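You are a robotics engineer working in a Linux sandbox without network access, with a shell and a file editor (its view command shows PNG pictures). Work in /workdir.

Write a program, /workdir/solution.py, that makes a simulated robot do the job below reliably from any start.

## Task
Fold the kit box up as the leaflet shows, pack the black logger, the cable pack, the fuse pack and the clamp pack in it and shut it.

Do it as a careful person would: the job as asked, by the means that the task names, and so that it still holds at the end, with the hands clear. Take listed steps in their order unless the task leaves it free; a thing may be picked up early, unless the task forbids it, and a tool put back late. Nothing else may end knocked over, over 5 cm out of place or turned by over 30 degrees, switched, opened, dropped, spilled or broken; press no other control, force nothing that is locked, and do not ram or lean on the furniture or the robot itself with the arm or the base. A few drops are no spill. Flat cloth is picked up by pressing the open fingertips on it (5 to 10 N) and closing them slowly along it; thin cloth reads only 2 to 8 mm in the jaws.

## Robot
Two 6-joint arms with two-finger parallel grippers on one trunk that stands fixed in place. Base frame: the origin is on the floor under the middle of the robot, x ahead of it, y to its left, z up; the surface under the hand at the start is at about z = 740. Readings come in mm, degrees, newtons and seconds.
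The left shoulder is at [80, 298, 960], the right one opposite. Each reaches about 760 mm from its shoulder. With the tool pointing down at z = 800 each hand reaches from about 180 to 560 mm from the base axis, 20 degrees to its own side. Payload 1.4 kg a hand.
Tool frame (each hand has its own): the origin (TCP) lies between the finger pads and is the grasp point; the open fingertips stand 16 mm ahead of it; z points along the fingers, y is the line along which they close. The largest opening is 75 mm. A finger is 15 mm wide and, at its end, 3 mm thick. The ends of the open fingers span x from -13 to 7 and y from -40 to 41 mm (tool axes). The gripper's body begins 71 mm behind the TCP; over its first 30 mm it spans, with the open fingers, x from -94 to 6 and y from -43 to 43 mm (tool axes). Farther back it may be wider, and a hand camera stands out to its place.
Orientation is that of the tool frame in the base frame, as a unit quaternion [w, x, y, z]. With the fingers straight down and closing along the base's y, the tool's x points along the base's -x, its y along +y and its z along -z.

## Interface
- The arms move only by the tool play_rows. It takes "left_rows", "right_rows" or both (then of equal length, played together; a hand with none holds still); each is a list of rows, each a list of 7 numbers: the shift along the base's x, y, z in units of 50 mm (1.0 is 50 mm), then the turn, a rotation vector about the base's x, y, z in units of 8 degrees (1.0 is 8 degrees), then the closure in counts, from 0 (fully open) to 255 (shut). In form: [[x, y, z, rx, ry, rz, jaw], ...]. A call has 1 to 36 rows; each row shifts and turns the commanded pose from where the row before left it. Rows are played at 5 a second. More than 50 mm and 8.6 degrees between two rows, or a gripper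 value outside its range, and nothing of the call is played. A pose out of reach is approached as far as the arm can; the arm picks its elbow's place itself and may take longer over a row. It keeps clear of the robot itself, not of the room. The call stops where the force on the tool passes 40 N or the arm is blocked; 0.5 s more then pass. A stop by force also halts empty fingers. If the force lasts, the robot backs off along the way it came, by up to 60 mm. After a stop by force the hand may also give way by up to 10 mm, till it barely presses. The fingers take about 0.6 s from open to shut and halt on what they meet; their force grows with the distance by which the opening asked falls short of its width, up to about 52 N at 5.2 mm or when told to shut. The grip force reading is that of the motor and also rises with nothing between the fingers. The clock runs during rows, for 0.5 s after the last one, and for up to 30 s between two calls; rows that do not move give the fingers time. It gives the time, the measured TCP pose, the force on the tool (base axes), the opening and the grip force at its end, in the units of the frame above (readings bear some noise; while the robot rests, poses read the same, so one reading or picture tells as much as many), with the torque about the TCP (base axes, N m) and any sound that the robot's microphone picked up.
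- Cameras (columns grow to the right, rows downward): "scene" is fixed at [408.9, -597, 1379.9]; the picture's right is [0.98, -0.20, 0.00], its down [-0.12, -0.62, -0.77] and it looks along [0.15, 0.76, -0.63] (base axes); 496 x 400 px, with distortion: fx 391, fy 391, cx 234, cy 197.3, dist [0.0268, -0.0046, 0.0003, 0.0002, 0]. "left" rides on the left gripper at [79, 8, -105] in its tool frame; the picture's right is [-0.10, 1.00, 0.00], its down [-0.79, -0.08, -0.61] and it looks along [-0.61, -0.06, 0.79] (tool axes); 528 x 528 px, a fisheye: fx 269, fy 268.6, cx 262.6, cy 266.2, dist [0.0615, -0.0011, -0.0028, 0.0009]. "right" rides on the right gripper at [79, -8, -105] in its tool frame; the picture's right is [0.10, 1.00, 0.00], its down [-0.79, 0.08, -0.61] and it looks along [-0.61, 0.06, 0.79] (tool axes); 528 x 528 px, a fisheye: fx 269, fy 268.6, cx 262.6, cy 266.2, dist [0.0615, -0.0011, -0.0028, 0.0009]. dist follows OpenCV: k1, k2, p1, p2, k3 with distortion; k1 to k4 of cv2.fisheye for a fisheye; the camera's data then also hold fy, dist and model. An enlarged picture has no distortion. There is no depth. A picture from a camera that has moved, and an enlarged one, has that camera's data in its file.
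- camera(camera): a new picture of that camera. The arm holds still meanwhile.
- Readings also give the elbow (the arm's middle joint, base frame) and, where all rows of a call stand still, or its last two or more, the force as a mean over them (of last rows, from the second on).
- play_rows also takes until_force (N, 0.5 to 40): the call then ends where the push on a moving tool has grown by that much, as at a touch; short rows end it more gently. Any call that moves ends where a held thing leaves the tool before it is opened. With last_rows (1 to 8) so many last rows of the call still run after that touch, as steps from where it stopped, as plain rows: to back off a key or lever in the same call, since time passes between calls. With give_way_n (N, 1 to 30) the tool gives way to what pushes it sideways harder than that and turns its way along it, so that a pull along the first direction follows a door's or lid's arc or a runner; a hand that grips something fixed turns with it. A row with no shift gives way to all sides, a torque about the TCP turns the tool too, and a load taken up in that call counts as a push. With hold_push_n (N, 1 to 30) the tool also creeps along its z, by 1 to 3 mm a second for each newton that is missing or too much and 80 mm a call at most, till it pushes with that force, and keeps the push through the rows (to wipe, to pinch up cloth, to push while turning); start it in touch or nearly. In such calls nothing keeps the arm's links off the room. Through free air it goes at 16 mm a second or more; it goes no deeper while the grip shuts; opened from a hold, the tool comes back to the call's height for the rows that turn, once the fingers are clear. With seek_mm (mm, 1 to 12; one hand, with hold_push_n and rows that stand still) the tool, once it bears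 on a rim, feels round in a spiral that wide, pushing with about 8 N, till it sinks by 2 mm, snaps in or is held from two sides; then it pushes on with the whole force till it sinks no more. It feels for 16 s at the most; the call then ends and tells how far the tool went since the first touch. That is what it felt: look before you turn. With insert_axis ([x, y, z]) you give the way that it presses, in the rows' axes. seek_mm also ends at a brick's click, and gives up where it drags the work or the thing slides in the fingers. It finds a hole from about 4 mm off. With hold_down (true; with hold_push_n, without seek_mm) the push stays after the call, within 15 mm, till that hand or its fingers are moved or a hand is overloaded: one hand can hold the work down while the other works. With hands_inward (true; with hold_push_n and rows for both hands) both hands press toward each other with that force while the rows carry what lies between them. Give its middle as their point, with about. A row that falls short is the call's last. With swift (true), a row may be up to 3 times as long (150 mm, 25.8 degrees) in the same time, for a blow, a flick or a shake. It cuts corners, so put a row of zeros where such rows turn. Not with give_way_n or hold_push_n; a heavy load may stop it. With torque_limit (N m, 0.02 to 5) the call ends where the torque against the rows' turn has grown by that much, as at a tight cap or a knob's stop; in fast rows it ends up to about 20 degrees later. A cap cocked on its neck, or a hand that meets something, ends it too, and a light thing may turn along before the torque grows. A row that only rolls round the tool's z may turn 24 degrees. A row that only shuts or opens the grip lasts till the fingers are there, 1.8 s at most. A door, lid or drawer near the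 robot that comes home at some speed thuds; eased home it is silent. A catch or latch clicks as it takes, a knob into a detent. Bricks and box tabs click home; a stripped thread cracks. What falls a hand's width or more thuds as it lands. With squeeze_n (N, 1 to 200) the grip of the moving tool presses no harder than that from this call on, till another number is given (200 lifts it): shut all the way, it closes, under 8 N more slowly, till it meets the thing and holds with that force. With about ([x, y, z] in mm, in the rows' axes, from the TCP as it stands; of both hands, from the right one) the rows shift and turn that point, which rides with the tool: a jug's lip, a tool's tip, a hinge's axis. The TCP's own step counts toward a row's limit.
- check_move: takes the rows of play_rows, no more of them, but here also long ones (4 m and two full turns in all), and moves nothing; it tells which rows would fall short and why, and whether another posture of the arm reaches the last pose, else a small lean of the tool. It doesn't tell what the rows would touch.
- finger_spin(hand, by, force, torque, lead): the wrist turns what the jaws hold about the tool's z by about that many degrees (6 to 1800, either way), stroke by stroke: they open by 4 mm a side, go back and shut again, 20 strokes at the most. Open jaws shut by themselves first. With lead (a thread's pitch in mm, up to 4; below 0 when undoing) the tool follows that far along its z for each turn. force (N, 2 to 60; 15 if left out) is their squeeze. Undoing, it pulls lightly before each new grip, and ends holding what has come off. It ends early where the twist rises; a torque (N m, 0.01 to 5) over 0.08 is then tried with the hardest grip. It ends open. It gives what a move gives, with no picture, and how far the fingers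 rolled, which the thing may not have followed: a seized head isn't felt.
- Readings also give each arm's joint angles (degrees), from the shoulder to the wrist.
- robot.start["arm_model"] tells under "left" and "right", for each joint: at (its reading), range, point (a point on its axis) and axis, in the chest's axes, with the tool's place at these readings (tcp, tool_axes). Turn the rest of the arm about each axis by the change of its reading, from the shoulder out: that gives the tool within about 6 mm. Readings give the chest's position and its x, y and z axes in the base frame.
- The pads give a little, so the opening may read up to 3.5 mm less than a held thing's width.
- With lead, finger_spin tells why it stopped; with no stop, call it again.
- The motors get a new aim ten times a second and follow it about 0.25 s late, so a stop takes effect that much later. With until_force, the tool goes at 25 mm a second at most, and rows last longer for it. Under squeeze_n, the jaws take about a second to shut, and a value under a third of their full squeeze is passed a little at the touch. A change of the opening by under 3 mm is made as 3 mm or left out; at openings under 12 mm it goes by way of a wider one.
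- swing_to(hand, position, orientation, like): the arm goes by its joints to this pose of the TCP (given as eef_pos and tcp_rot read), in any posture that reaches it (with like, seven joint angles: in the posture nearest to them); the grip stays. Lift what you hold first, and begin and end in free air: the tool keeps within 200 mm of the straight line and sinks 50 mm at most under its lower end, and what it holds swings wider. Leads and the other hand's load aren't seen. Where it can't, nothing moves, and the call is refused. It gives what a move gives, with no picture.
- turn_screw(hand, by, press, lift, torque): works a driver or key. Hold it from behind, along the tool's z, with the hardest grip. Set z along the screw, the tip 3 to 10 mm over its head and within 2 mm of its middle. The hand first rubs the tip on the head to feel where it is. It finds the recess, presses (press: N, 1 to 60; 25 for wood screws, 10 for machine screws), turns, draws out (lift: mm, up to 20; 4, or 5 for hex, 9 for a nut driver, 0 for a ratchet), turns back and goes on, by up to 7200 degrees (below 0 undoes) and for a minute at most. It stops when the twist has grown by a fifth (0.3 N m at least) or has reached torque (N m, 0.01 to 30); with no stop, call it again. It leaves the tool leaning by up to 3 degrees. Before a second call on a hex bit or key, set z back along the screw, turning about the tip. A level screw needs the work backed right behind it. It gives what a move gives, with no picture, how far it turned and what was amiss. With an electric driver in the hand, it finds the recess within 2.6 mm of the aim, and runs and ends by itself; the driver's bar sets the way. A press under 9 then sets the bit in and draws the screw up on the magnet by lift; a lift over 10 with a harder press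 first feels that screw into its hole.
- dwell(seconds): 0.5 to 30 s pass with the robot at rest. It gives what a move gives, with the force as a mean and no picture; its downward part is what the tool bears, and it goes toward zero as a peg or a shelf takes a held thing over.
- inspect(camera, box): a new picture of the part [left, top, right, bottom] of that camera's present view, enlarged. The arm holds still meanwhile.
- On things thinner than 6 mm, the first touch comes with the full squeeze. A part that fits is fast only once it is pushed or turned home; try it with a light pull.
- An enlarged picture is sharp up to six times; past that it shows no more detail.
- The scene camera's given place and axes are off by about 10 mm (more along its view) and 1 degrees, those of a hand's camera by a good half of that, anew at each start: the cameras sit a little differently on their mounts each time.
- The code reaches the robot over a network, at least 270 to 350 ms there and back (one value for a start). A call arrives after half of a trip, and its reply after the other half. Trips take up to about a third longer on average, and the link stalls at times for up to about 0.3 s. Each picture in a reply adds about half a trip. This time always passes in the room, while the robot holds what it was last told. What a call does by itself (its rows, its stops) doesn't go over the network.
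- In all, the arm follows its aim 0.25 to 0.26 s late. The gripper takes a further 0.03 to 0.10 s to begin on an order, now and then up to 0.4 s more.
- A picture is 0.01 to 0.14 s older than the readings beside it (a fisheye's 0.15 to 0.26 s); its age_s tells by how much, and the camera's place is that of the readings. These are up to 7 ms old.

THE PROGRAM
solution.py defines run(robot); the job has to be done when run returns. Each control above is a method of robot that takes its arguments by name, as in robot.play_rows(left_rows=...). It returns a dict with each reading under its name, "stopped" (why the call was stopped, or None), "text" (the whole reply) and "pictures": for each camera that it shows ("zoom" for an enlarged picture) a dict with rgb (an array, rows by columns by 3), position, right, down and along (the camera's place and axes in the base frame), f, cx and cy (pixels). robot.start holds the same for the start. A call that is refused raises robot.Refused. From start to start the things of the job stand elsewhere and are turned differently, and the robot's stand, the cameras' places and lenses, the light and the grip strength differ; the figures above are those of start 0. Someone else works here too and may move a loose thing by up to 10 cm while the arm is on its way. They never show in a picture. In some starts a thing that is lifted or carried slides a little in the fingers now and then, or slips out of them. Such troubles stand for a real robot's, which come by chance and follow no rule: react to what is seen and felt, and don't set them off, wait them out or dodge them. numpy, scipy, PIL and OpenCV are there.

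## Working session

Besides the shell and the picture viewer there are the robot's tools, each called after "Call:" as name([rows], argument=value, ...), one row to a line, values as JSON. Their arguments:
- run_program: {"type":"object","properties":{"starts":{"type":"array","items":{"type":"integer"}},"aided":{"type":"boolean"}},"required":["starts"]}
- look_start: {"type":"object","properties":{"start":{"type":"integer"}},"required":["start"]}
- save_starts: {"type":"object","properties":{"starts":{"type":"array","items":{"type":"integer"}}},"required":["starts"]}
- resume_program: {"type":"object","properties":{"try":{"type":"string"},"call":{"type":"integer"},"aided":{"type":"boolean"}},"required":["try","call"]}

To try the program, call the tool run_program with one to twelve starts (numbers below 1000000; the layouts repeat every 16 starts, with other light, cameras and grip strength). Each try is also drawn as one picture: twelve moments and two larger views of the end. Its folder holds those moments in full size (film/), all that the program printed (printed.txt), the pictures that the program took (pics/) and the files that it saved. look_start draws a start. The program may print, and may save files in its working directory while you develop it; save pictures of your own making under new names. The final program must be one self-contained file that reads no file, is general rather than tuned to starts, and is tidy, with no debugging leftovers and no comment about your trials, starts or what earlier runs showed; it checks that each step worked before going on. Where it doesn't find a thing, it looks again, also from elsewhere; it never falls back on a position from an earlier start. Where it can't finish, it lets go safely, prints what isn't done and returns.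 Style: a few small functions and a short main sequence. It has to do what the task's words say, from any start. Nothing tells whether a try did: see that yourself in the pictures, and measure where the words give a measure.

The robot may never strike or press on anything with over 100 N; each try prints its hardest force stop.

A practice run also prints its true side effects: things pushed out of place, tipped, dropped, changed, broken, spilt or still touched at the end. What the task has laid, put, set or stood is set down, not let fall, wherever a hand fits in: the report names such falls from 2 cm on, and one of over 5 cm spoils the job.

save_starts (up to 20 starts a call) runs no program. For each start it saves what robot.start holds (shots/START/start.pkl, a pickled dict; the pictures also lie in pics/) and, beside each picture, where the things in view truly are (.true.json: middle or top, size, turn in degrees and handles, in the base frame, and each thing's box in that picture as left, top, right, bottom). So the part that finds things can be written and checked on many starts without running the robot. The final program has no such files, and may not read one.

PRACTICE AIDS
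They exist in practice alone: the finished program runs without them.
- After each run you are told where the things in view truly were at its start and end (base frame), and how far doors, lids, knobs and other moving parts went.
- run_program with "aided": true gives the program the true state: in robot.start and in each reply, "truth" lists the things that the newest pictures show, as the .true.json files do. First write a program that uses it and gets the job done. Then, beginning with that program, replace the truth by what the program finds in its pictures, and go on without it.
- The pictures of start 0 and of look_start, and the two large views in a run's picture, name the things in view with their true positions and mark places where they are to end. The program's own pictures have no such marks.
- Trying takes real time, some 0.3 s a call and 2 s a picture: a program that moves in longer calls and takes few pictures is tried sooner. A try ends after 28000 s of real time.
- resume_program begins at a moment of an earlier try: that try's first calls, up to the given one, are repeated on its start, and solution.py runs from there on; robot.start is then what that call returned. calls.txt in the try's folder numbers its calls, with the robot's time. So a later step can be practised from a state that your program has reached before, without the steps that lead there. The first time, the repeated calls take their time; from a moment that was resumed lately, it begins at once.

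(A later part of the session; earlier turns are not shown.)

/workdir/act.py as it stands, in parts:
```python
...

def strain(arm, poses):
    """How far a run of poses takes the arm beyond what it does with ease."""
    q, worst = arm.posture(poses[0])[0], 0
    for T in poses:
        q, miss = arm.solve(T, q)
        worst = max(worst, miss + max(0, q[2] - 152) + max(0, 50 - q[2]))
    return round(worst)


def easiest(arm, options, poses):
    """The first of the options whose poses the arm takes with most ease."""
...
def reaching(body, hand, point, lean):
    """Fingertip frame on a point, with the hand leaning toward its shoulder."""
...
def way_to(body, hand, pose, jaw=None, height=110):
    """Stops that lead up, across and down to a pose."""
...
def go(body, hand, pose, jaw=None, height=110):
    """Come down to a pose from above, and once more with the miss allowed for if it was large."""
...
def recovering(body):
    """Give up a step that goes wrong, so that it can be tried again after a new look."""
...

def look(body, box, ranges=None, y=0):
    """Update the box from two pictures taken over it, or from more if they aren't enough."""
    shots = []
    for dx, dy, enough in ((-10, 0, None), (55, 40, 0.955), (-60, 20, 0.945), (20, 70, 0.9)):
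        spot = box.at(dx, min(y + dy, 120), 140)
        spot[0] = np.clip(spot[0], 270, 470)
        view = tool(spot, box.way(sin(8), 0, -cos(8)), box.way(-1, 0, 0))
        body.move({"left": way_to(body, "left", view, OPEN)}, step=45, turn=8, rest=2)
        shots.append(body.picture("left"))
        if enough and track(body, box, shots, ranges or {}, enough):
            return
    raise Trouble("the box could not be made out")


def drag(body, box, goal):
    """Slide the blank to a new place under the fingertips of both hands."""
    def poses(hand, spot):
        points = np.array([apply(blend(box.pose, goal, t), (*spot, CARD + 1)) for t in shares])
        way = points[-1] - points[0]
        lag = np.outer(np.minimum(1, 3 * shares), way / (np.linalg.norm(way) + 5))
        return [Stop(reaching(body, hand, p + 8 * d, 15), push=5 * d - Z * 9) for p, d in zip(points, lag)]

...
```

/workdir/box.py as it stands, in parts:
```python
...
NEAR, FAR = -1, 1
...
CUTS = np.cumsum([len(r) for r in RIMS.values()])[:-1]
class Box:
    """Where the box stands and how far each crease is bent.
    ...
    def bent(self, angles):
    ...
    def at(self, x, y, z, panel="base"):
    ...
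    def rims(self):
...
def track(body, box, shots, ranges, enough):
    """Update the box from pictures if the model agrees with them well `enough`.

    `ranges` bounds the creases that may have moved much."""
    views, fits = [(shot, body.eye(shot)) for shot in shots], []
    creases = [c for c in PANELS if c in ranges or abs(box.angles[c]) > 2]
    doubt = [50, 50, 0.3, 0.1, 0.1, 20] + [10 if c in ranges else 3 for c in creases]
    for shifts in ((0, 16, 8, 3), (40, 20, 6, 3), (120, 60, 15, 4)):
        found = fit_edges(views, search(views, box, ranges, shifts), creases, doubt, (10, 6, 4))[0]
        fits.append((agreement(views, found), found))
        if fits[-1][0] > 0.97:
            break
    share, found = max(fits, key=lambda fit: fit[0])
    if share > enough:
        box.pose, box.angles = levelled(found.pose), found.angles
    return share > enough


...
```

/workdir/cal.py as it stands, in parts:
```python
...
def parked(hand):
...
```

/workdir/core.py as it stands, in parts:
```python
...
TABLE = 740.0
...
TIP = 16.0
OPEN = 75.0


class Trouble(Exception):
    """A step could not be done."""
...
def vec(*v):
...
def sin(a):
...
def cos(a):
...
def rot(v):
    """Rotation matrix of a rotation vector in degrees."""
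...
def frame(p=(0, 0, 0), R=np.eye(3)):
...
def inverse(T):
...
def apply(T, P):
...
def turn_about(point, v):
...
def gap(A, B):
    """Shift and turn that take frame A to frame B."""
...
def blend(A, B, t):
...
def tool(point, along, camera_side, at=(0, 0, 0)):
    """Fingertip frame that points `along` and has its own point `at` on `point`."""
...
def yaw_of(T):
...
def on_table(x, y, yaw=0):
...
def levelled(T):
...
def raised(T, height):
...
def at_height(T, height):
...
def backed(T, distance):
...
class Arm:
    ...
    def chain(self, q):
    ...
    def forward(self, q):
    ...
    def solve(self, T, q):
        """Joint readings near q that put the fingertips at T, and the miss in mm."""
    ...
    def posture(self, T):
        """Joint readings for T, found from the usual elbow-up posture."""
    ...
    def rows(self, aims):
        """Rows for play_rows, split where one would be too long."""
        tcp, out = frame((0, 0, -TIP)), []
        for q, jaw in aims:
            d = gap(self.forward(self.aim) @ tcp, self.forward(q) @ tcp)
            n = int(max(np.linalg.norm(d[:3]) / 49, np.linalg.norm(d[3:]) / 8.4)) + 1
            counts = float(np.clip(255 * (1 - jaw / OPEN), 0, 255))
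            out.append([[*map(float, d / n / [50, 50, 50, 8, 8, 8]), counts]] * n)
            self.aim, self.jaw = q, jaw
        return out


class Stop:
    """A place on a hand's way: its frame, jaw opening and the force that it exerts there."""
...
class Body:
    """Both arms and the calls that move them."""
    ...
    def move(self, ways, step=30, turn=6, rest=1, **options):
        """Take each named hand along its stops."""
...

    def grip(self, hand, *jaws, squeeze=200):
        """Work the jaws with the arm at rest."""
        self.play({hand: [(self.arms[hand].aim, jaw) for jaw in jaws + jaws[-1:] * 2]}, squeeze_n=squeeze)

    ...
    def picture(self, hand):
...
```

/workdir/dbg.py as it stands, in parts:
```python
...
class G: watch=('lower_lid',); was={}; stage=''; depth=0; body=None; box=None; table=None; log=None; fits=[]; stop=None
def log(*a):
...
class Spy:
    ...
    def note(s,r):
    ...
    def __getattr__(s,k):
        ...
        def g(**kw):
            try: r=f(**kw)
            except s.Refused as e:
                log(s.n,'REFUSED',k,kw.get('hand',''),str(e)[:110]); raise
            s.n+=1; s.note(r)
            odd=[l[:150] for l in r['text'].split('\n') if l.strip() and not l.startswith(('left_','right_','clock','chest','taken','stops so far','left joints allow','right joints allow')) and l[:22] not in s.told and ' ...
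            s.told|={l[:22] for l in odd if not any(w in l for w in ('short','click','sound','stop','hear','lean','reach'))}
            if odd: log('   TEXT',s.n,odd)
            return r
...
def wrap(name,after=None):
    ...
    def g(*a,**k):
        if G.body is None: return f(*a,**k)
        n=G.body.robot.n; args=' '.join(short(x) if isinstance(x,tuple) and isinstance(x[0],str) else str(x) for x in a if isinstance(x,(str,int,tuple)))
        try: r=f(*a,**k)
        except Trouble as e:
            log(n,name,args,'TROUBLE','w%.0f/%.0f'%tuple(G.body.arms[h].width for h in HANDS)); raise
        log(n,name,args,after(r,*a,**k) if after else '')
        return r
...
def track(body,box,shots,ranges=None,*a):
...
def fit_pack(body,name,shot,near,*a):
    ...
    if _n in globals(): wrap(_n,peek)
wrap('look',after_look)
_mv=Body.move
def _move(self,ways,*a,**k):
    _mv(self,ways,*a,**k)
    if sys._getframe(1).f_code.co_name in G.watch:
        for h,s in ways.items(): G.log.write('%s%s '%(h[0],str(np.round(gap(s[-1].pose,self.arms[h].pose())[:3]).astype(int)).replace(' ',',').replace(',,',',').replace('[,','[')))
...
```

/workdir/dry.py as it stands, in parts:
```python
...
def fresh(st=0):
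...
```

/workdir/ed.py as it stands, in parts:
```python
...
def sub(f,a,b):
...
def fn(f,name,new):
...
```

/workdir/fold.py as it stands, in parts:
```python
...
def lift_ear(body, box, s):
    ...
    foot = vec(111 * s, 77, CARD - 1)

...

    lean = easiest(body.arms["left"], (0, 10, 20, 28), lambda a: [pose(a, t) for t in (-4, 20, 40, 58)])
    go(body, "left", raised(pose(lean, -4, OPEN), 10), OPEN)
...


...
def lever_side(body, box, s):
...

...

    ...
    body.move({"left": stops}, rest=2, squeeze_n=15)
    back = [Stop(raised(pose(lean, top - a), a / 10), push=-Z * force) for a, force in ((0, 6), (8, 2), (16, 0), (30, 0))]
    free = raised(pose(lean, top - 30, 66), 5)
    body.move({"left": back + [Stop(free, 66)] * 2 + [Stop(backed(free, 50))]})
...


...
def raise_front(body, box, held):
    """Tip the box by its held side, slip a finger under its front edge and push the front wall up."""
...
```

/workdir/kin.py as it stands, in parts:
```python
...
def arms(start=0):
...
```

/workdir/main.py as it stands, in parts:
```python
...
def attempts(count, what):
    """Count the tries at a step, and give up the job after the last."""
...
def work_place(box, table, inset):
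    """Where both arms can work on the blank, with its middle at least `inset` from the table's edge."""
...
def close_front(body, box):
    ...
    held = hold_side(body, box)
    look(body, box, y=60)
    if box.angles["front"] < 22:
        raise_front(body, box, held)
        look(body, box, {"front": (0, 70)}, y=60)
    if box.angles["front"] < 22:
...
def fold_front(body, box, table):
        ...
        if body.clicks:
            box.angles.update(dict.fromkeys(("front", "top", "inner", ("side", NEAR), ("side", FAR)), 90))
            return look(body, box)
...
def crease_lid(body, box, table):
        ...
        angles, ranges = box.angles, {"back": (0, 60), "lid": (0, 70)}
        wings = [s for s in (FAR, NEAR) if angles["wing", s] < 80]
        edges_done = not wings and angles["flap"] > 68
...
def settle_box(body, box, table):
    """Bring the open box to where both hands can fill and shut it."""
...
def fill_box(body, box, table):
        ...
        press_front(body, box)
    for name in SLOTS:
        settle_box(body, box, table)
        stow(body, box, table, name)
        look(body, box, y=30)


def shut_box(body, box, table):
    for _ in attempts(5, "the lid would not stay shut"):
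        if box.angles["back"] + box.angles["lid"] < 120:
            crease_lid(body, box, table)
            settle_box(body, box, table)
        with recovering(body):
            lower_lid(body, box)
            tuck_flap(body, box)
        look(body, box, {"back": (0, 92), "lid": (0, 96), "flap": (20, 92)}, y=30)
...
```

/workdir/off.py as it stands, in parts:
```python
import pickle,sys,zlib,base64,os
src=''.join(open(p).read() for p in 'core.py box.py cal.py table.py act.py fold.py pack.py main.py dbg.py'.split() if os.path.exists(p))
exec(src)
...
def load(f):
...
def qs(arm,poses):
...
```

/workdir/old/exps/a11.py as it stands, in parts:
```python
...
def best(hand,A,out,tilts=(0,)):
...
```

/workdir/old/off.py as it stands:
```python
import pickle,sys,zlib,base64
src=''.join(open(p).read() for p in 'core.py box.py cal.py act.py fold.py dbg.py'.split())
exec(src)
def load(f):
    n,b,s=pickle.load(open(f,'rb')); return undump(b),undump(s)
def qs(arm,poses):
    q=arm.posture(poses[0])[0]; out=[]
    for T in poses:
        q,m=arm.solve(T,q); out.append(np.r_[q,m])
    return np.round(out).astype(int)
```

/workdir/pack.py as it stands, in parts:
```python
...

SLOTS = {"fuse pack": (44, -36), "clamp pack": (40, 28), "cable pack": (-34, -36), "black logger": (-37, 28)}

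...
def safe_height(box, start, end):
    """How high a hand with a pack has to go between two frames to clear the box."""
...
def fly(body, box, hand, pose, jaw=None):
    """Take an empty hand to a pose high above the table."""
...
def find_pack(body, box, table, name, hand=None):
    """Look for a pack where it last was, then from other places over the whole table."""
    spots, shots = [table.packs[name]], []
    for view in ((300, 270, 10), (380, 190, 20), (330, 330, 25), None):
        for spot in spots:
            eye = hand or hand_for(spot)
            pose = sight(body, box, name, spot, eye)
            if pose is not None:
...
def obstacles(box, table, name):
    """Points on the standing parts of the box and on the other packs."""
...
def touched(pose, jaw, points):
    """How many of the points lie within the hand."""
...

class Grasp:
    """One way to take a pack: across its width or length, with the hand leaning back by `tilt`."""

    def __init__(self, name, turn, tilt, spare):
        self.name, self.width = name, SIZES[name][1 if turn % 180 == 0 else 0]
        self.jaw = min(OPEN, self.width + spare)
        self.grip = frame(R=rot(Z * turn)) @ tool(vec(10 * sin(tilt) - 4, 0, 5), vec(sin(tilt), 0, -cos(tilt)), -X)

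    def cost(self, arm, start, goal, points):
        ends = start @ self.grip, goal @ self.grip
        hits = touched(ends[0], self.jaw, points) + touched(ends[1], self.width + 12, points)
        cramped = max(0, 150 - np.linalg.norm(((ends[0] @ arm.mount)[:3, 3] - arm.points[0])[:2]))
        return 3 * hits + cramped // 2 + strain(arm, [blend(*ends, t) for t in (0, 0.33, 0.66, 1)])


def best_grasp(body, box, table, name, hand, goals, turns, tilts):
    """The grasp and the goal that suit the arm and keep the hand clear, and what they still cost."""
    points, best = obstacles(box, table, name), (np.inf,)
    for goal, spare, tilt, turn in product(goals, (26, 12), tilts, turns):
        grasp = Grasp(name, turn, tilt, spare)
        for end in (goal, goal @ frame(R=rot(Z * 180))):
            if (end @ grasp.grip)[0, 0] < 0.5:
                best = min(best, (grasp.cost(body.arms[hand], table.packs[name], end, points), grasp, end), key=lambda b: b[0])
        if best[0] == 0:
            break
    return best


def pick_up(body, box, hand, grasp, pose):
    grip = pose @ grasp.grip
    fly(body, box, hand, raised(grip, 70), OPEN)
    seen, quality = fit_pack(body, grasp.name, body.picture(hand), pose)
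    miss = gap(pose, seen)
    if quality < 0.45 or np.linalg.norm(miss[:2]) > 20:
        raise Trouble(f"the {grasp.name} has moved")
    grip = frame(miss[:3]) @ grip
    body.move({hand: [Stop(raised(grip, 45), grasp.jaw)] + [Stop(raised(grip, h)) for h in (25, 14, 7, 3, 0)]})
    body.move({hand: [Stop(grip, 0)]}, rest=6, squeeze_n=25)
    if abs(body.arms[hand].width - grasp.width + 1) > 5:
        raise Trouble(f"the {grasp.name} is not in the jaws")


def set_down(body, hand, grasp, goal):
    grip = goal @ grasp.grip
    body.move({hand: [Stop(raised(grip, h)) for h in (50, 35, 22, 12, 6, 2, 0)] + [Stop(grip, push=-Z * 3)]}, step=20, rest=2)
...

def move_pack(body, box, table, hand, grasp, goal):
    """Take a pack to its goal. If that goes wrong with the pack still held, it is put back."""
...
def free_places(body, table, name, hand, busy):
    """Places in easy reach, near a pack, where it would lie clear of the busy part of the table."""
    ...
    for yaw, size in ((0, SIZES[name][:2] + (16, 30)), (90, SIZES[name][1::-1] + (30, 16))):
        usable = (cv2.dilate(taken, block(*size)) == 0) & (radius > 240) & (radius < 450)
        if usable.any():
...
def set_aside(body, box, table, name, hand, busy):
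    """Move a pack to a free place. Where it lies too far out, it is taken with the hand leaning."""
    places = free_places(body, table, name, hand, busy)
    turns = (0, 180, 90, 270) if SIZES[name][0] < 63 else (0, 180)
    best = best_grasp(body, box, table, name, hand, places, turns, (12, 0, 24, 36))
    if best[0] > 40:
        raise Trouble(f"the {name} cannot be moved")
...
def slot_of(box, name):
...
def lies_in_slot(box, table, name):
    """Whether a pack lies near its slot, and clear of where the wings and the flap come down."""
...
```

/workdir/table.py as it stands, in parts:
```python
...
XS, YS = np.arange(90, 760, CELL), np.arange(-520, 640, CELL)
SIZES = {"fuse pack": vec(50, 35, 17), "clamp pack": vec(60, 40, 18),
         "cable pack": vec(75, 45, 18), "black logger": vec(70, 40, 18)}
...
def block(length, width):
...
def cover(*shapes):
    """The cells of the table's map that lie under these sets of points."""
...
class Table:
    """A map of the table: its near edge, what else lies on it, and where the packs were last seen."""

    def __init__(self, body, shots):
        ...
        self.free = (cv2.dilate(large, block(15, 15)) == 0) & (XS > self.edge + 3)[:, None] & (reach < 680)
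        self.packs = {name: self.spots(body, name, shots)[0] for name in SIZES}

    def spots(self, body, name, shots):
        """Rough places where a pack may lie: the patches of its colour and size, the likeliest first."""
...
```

View /workdir/v/a.png

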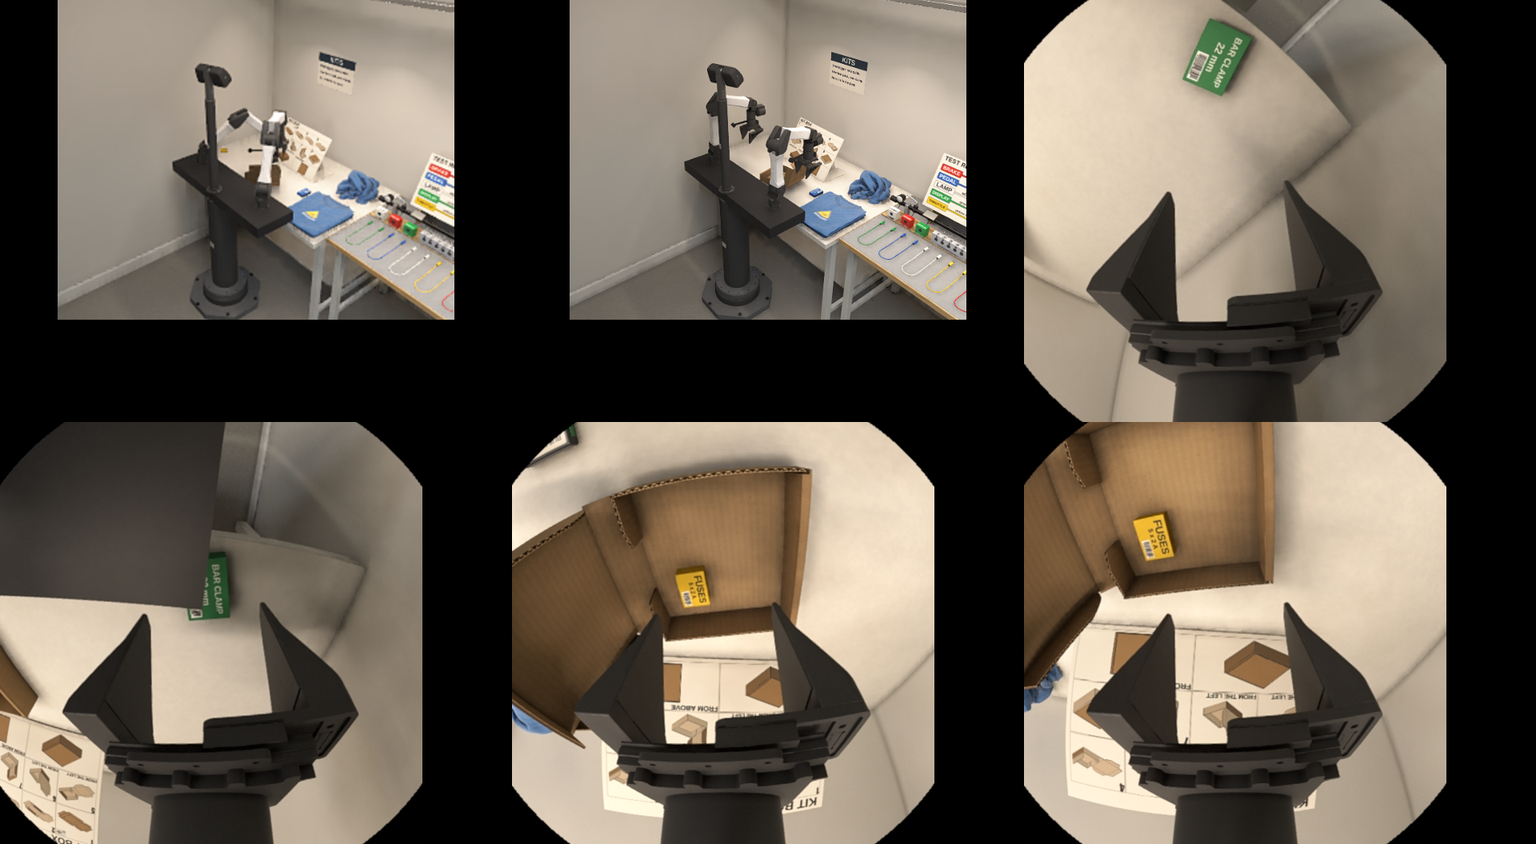

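```bash
cd /workdir && cat > /tmp/e.py <<'E'
from ed import *
sub('core.py','''OPEN = 75.0
''','''OPEN = 75.0
CAMERA = (100, 0, -133)
ROW = np.repeat([50, 8], 3)
''')
sub('core.py','d / n / [50, 50, 50, 8, 8, 8]','d / n / ROW')
sub('core.py','''    def grip(self, hand, *jaws''','''    def allows(self, hand, poses):
        """Whether the robot finds these poses in reach and clear of itself."""
        arm = self.arms[hand]
        postures = [arm.aim] + [arm.posture(T)[0] for T in poses]
        way = [backed(arm.forward(q), TIP) for a, b in zip(postures, postures[1:]) for q in np.linspace(a, b, 4)]
        rows = [[*map(float, gap(A, B) / ROW), 0] for A, B in zip(way, way[1:])]
        with suppress(self.robot.Refused):
            return "short by" not in self.robot.check_move(**{hand + "_rows": rows})["text"]
        return False

    def grip(self, hand, *jaws''')
sub('box.py','''        box.pose, box.angles = levelled(found.pose), found.angles
''','''        box.pose = levelled(found.pose)
        box.angles.update({c: found.angles[c] for c in creases if c in ranges or c in ("back", "lid")})
''')
fn('act.py','strain','''
def strain(arm, poses):
    """How far a run of poses takes the arm beyond what it does with ease, or its camera too near the robot's crossbar."""
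    q, worst = arm.posture(poses[0])[0], 0
    for T in poses:
        q, miss = arm.solve(T, q)
        x, _, z = apply(T, CAMERA)
        worst = max(worst, miss + 2 * max(0, q[2] - 153) + max(0, 50 - q[2]) + max(0, min(195 - x, 940 - z)))
    return round(worst)
''')
sub('act.py','p + 8 * d','p + 16 * d')
fn('act.py','look','''
def look(body, box, ranges=None, y=0):
    """Update the box from two pictures taken over it, or from more if they aren't enough."""
    shots = []
    for dx, dy, enough in ((-10, 0, 1), (55, 40, 0.955), (-60, 20, 0.945), (20, 70, 0.9), (70, -30, 0.88)):
        spot = box.at(dx, min(y + dy, 140), 140)
        spot[:2] = np.clip(spot[:2], (270, -40), (470, 340))
        view = tool(spot, box.way(sin(8), 0, -cos(8)), box.way(-1, 0, 0))
        with suppress(Trouble):
            body.move({"left": way_to(body, "left", view, OPEN)}, step=45, turn=8, rest=2)
        shots.append(body.picture("left"))
        if len(shots) > 1 and track(body, box, shots, ranges or {}, enough):
            return
    raise Trouble("the box could not be made out")
''')
sub('fold.py','(0, 10, 20, 28), lambda a','(0, 10, -7, 20, -13, 28), lambda a')
sub('fold.py','''    back = [Stop(raised(pose(lean, top - a), a / 10), push=-Z * force) for a, force in ((0, 6), (8, 2), (16, 0), (30, 0))]
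''','''    loose = body.arms["left"].width + 6
    back = [Stop(raised(pose(lean, top - a), a / 10), loose, -Z * force) for a, force in ((0, 6), (8, 2), (16, 0), (30, 0))]
''')
sub('main.py','''    look(body, box, y=60)
    if box.angles["front"] < 22:
        raise_front(body, box, held)
        look(body, box, {"front": (0, 70)}, y=60)''','''    look(body, box, y=100)
    if box.angles["front"] < 22:
        raise_front(body, box, held)
        look(body, box, {"front": (0, 70)}, y=100)''')
sub('main.py','wings = [s for s in (FAR, NEAR) if angles["wing", s] < 80]','wings = [s for s in (FAR, NEAR) if angles["wing", s] < 80 and angles["flap"] < 40]')
sub('main.py','''box.angles.update(dict.fromkeys(("front", "top", "inner", ("side", NEAR), ("side", FAR)), 90))''','''box.angles.update(dict.fromkeys(("front", "top", "inner", *product(("side", "front ear"), (NEAR, FAR))), 90))''')
sub('main.py','''    for name in SLOTS:
        settle_box(body, box, table)
        stow(body, box, table, name)
        look(body, box, y=30)
''','''    for name in SLOTS:
        hand = None
        for count in attempts(8, f"the {name} could not be put in the box"):
            if hand is None:
                settle_box(body, box, table)
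            hand = find_pack(body, box, table, name, hand)
            if lies_in_slot(box, table, name):
                break
            if not stow(body, box, table, name, hand, 15 + 15 * count):
                hand = None
                look(body, box, y=30)
        fly(body, box, hand, parked(hand))
        look(body, box, y=30)
''')
sub('table.py','''        self.packs = {name: self.spots(body, name, shots)[0] for name in SIZES}
''','''        self.packs = {name: self.spots(body, name, shots)[0] for name in SIZES}
        self.side = max(480, *(pose[1, 3] + 75 for pose in self.packs.values()))
''')
sub('table.py','its near edge, what else lies on it, and where the packs were last seen','its near edge, how far to the left it surely goes, what else lies on it, and the packs')
sub('pack.py','{"fuse pack": (44, -36), "clamp pack": (40, 28), "cable pack": (-34, -36), "black logger": (-37, 28)}','{"fuse pack": (44, -32), "clamp pack": (40, 30), "cable pack": (-34, -31), "black logger": (-37, 30)}')
fn('pack.py','sight','''
def sight(body, box, table, name, near, hand):
    """Look at a place from close by. Gives the frame of the pack if it lies there."""
    spot = np.clip(near[:3, 3], (300, -450, 0), (750, table.side - 115, np.inf))
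    radius = np.linalg.norm((spot - body.arms[hand].points[0])[:2])
    view = backed(reaching(body, hand, spot, np.interp(radius, (300, 380, 620), (-5, 5, 34))), 115)
    with suppress(Trouble):
        fly(body, box, hand, at_height(view, safe_height(box, view, view)), OPEN)
    pose, quality = fit_pack(body, name, body.picture(hand), near)
    return pose if quality > 0.5 else None
''')
sub('pack.py','sight(body, box, name, spot, eye)','sight(body, box, table, name, spot, eye)')
sub('pack.py','(330, 330, 25), None','(330, 310, 25), None')
fn('pack.py','Grasp','''
class Grasp:
    """One way to take a pack: across its width or length, with the hand leaning to its camera's side by `tilt`."""

    def __init__(self, name, turn, tilt, spare):
        self.name, self.width = name, SIZES[name][1 if turn % 180 == 0 else 0]
        self.jaw = min(OPEN, self.width + spare)
        tip = vec(10 * sin(abs(tilt)) - 4, 0, 5 + max(0, -tilt) / 12)
        self.grip = frame(R=rot(Z * turn)) @ tool(tip, vec(sin(tilt), 0, -cos(tilt)), -X)

    def way(self, start, goal):
        ends = start @ self.grip, goal @ self.grip
        return [ends[0]] + [raised(blend(*ends, t), 60) for t in (0, 0.33, 0.66, 1)] + [ends[1]]

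    def cost(self, arm, way, points, side):
        hits = touched(way[0], self.jaw, points) + touched(way[-1], self.width + 12, points)
        wrist = arm.chain(arm.posture(way[0])[0])[1][4]
        beyond = max(side, apply(way[0], CAMERA)[1] + 20, wrist[1] + 70) - side
        return 3 * hits + beyond // 2 + strain(arm, way)
''')
fn('pack.py','best_grasp','''
def best_grasp(body, box, table, name, hand, goals, turns, tilts):
    """The grasp and the goal that suit the arm and keep the hand clear, and what they still cost."""
    points, start, plans = obstacles(box, table, name), table.packs[name], []
    for tilt, spare, goal, turn, half in product(tilts, (26, 12), goals, turns, (0, 180)):
        grasp, end = Grasp(name, turn, tilt, spare), goal @ frame(R=rot(Z * half))
        way = grasp.way(start, end)
        if way[-1][0, 0] < 0.5:
            cost = grasp.cost(body.arms[hand], way, points, table.side)
            if cost == 0 and body.allows(hand, way[1::-1] + way[1:]):
                return cost, grasp, end
            plans.append((cost, grasp, end, way))
    for cost, grasp, end, way in sorted(plans, key=lambda plan: plan[0])[:10]:
        if body.allows(hand, way[1::-1] + way[1:]):
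            return cost, grasp, end
    return np.inf, None, None
''')
fn('pack.py','pick_up','''
def pick_up(body, box, hand, grasp, pose):
    grip = pose @ grasp.grip
    fly(body, box, hand, backed(grip, 72), OPEN)
    seen, quality = fit_pack(body, grasp.name, body.picture(hand), pose)
    miss = gap(pose, seen)
    if quality < 0.45 or np.linalg.norm(miss[:2]) > 20:
        raise Trouble(f"the {grasp.name} has moved")
    grip = frame(miss[:3]) @ grip
    body.move({hand: [Stop(raised(grip, 35), grasp.jaw)]})
    go(body, hand, grip, height=0)
    body.move({hand: [Stop(grip, 0)]}, rest=6, squeeze_n=25)
    if abs(body.arms[hand].width - grasp.width + 1) > 5:
        raise Trouble(f"the {grasp.name} is not in the jaws")
''')
sub('pack.py','''def move_pack(''','''def check_box(body, box, hand):
    seen = box.bent({})
    track(body, seen, [body.picture(hand)], {}, 0.88)
    if np.linalg.norm(gap(box.pose, seen.pose)[:2]) > 14:
        raise Trouble("the box has been moved")


def move_pack(''')
sub('pack.py','''        set_down(body, hand, grasp, goal)
    except''','''        if goal[2, 3] > TABLE + 1:
            check_box(body, box, hand)
        set_down(body, hand, grasp, goal)
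    except''')
sub('pack.py','(radius > 240) & (radius < 450)','(radius > 255) & (radius < 450) & (XS > 300)[:, None]')
sub('pack.py','''(12, 0, 24, 36))
    if best[0] > 40:''','''(12, 0, 24, -15, 36, -32))
    if best[0] > 70:''')
sub('pack.py','Where it lies too far out, it is taken','Where it lies too far out or in, it is taken')
fn('pack.py','stow','''
def stow(body, box, table, name, hand, limit):
    """Take a pack to its slot, or to a handier place first if that costs more than `limit`. Tells whether it went well."""
    with recovering(body):
        cost, *plan = best_grasp(body, box, table, name, hand, [slot_of(box, name)], (0, 180), (12, 0, 24))
        inside = abs(apply(inverse(box.pose), table.packs[name][:3, 3])[:2]).max() < 90
        if cost < limit + 150 * inside:
            move_pack(body, box, table, hand, *plan)
        else:
            set_aside(body, box, table, name, hand, cv2.dilate(cover(box.rims()), block(110, 110)))
        return True
    return False
''')
sub('dbg.py',"wrap('look',after_look)","""wrap('look',after_look)
def _cb(r,*a):
    s='a'+','.join('%.0f'%(100*f) for f in G.fits); G.fits=[]; return s
wrap('check_box',_cb)
wrap('best_grasp',lambda r,*a:'c%s'%r[0])""")
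sub('dbg.py',"s.n+=1; s.note(r)","""if k=='check_move':
                if 'short' in r['text'] and 'CM' not in s.told or 'short by' in r['text']: s.told.add('CM'); G.log.write('CM:'+r['text'][20:90].replace('\\n',' ')+' ')
                s.n+=1; return r
            s.n+=1; s.note(r)""")
sub('dbg.py',"for x in a if isinstance(x,(str,int,tuple)))","for x in a if isinstance(x,(str,int)) or isinstance(x,tuple) and isinstance(x[0],str))")
E
python3 /tmp/e.py && cat > x2.py <<'E'
from off import *
import time
Body.allows=lambda *a:True
body,box,table=load('runs/100_start4/ck_0035.pkz'); table.side=590
goal=work_place(box,table,122)
parts=[Box(blend(box.pose,goal,t)).rims() for t in np.linspace(0,1,12)]
busy=cv2.dilate(cover(*[p for r in parts for p in np.split(r,CUTS)]),block(30,30))
for name,hand,p in (('clamp pack','left',(204,436,12)),('black logger','right',(242,-141,-90)),('black logger','right',(234,-200,14)),('fuse pack','left',(381,515,-39)),('fuse pack','left',(255,391,-20)),('cable pack','right',(264,-296,-1)),('cable pack','right',(669,-349,-16)),('clamp pack','left',(647,337,-83)),('clamp pack','left',(637,454,5)),('clamp pack','left',(317,485,-68))):
    old=table.packs[name]; table.packs[name]=on_table(*p); t=time.time()
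    c,g,e=best_grasp(body,box,table,name,hand,free_places(body,table,name,hand,busy),(0,180,90,270) if SIZES[name][0]<63 else (0,180),(12,0,24,-15,36,-32))
    w=g.way(table.packs[name],e); print(name[:5],p,'c',c,'w',g.width,g.jaw,'along',w[0][:3,2]*100//1,'cam',apply(w[0],CAMERA)//1,'->',e[:2,3],round(yaw_of(e)),qs(body.arms[hand],w)[:,2],'%.0fs'%(time.time()-t)); table.packs[name]=old
E
python3 x2.py; cat > x1.py <<'E'
from dry import *
body=fresh()
for p in ((385,75,0),(372,80,4),(391,89,4),(372,165,3),(400,75,-4),(435,75,0)):
    box=Box(on_table(*p)); out=[]
    for s in (NEAR,FAR):
        foot=vec(111*s,77,2)
        pose=lambda lean,angle:box.pose@turn_about(foot,X*angle)@tool(foot,vec(sin(lean),0,-cos(lean)),-X,(5,-33,0))
        out.append([strain(body.arms['left'],[pose(a,t) for t in (-4,20,40,58)]) for a in (0,10,-7,20,-13,28)])
    print(p,out)
E
python3 x1.py
```

```text
clamp (204, 436, 12) c 0 w 60.0 75.0 along [   0.    0. -100.] cam [225. 334. 878.] -> [459. 470.] 0 [147 142 126 105  76  80] 0s
black (242, -141, -90) c 0 w 40.0 66.0 along [  0.  20. -98.] cam [ 242. -269.  854.] -> [ 309. -235.] -90 [144 140 139 138 135 139] 0s
black (234, -200, 14) c 0 w 40.0 66.0 along [-52. -13. -85.] cam [ 221. -204.  913.] -> [ 306. -226.] 0 [108 108 103  97  90  90] 1s
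fuse  (381, 515, -39) c 0 w 35.0 61.0 along [-32.  25. -92.] cam [493. 423. 825.] -> [381. 497.] 180 [ 95  91 109 119 118 122] 1s
fuse  (255, 391, -20) c 0 w 50.0 75.0 along [  7.  19. -98.] cam [211. 271. 854.] -> [303. 497.] 0 [150 145 138 131 122 126] 0s
cable (264, -296, -1) c 0 w 45.0 71.0 along [-26.   0. -97.] cam [ 200. -295.  900.] -> [ 312. -250.] 0 [126 123 118 114 108 111] 0s
cable (669, -349, -16) c 0 w 45.0 71.0 along [ 56. -17. -81.] cam [ 517. -306.  793.] -> [ 507. -250.] 0 [ 57  54  81 100 116 118] 2s
clamp (647, 337, -83) c 0 w 60.0 75.0 along [ 58.   7. -81.] cam [490. 317. 793.] -> [477. 467.] 0 [70 67 84 90 90 93] 4s
clamp (637, 454, 5) c 0 w 40.0 66.0 along [ 58.   5. -81.] cam [480. 440. 793.] -> [477. 467.] 0 [ 65  62  83  99 113 116] 4s
clamp (317, 485, -68) c 0 w 60.0 75.0 along [ 19.   7. -98.] cam [198. 437. 854.] -> [459. 470.] 0 [126 122 112 100  84  88] 0s
(385, 75, 0) [[16, 38, 1, 56, 7, 81], [107, 42, 105, 27, 105, 0]]
(372, 80, 4) [[37, 58, 20, 83, 6, 107], [46, 31, 56, 14, 65, 0]]
(391, 89, 4) [[18, 39, 2, 58, 7, 84], [97, 39, 64, 24, 73, 0]]
(372, 165, 3) [[35, 57, 18, 94, 3, 122], [24, 1, 35, 0, 45, 0]]
(400, 75, -4) [[2, 22, 0, 39, 6, 51], [71, 71, 84, 37, 85, 0]]
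(435, 75, 0) [[2, 0, 10, 6, 16, 17], [74, 63, 85, 59, 95, 19]]
```

```bash
cd /workdir && cat > x1.py <<'E'
from off import *
for f,tag in (('runs/100_start2/ck_0082.pkz','fail'),('runs/100_start4/ck_0175.pkz','ok'),('runs/100_start1/ck_0070.pkz','ok'),('runs/100_start3/ck_0076.pkz','ok')):
    body,box,table=load(f); a=body.arms['left']; foot=vec(-111,77,2)
    T=box.pose@turn_about(foot,X*-4)@tool(foot,-Z,-X,(5,-37,0)); q=a.posture(T)[0]; print(tag,apply(a.forward(q),CAMERA),q)
body,box,table=load('runs/100_start4/ck_0035.pkz'); a=body.arms['right']
for p,tag in (((245,-138,-88),'ok'),((242,-140,-87),'ok'),((239,-144,-87),'fail5'),((232,-150,-82),'fail17')):
  for tilt in (12,):
    T=on_table(*p)@Grasp('black logger',180,tilt,26).grip; q=a.posture(T)[0]; print(tag,apply(a.forward(q),[CAMERA,(0,62,-130),(0,-62,-130)]).tolist().__repr__()[:0],np.round(apply(a.forward(q),[CAMERA,(0,62,-130),(0,-62,-130)])).tolist(),q)
E
python3 x1.py
```

```text
fail [177.4 197.8 874.1] [ 18.3  24.6 134.   21.1  86.   23.2]
ok [167.3 277.  869.7] [  2.5  20.5 140.6  17.6  85.6   5.9]
ok [191.6 215.8 878.8] [ 16.7  27.3 129.3  25.5  85.2  15.7]
ok [200.7 220.6 875.6] [ 17.8  28.5 127.1  25.5  85.2  11.4]
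ok  [[234.0, -270.0, 854.0], [179.0, -169.0, 874.0], [302.0, -176.0, 869.0]] [ 40.9  16.1 143.4  13.6  79.9 -44.9]
ok  [[233.0, -273.0, 854.0], [176.0, -172.0, 874.0], [300.0, -177.0, 869.0]] [ 41.   15.5 144.2  13.5  79.8 -45.8]
fail5  [[230.0, -277.0, 854.0], [173.0, -176.0, 874.0], [297.0, -181.0, 869.0]] [ 40.8  14.7 145.4  13.2  79.8 -46.1]
fail17  [[234.0, -283.0, 853.0], [168.0, -187.0, 874.0], [292.0, -181.0, 869.0]] [ 40.9  13.3 147.4  13.4  79.2 -51. ]
```

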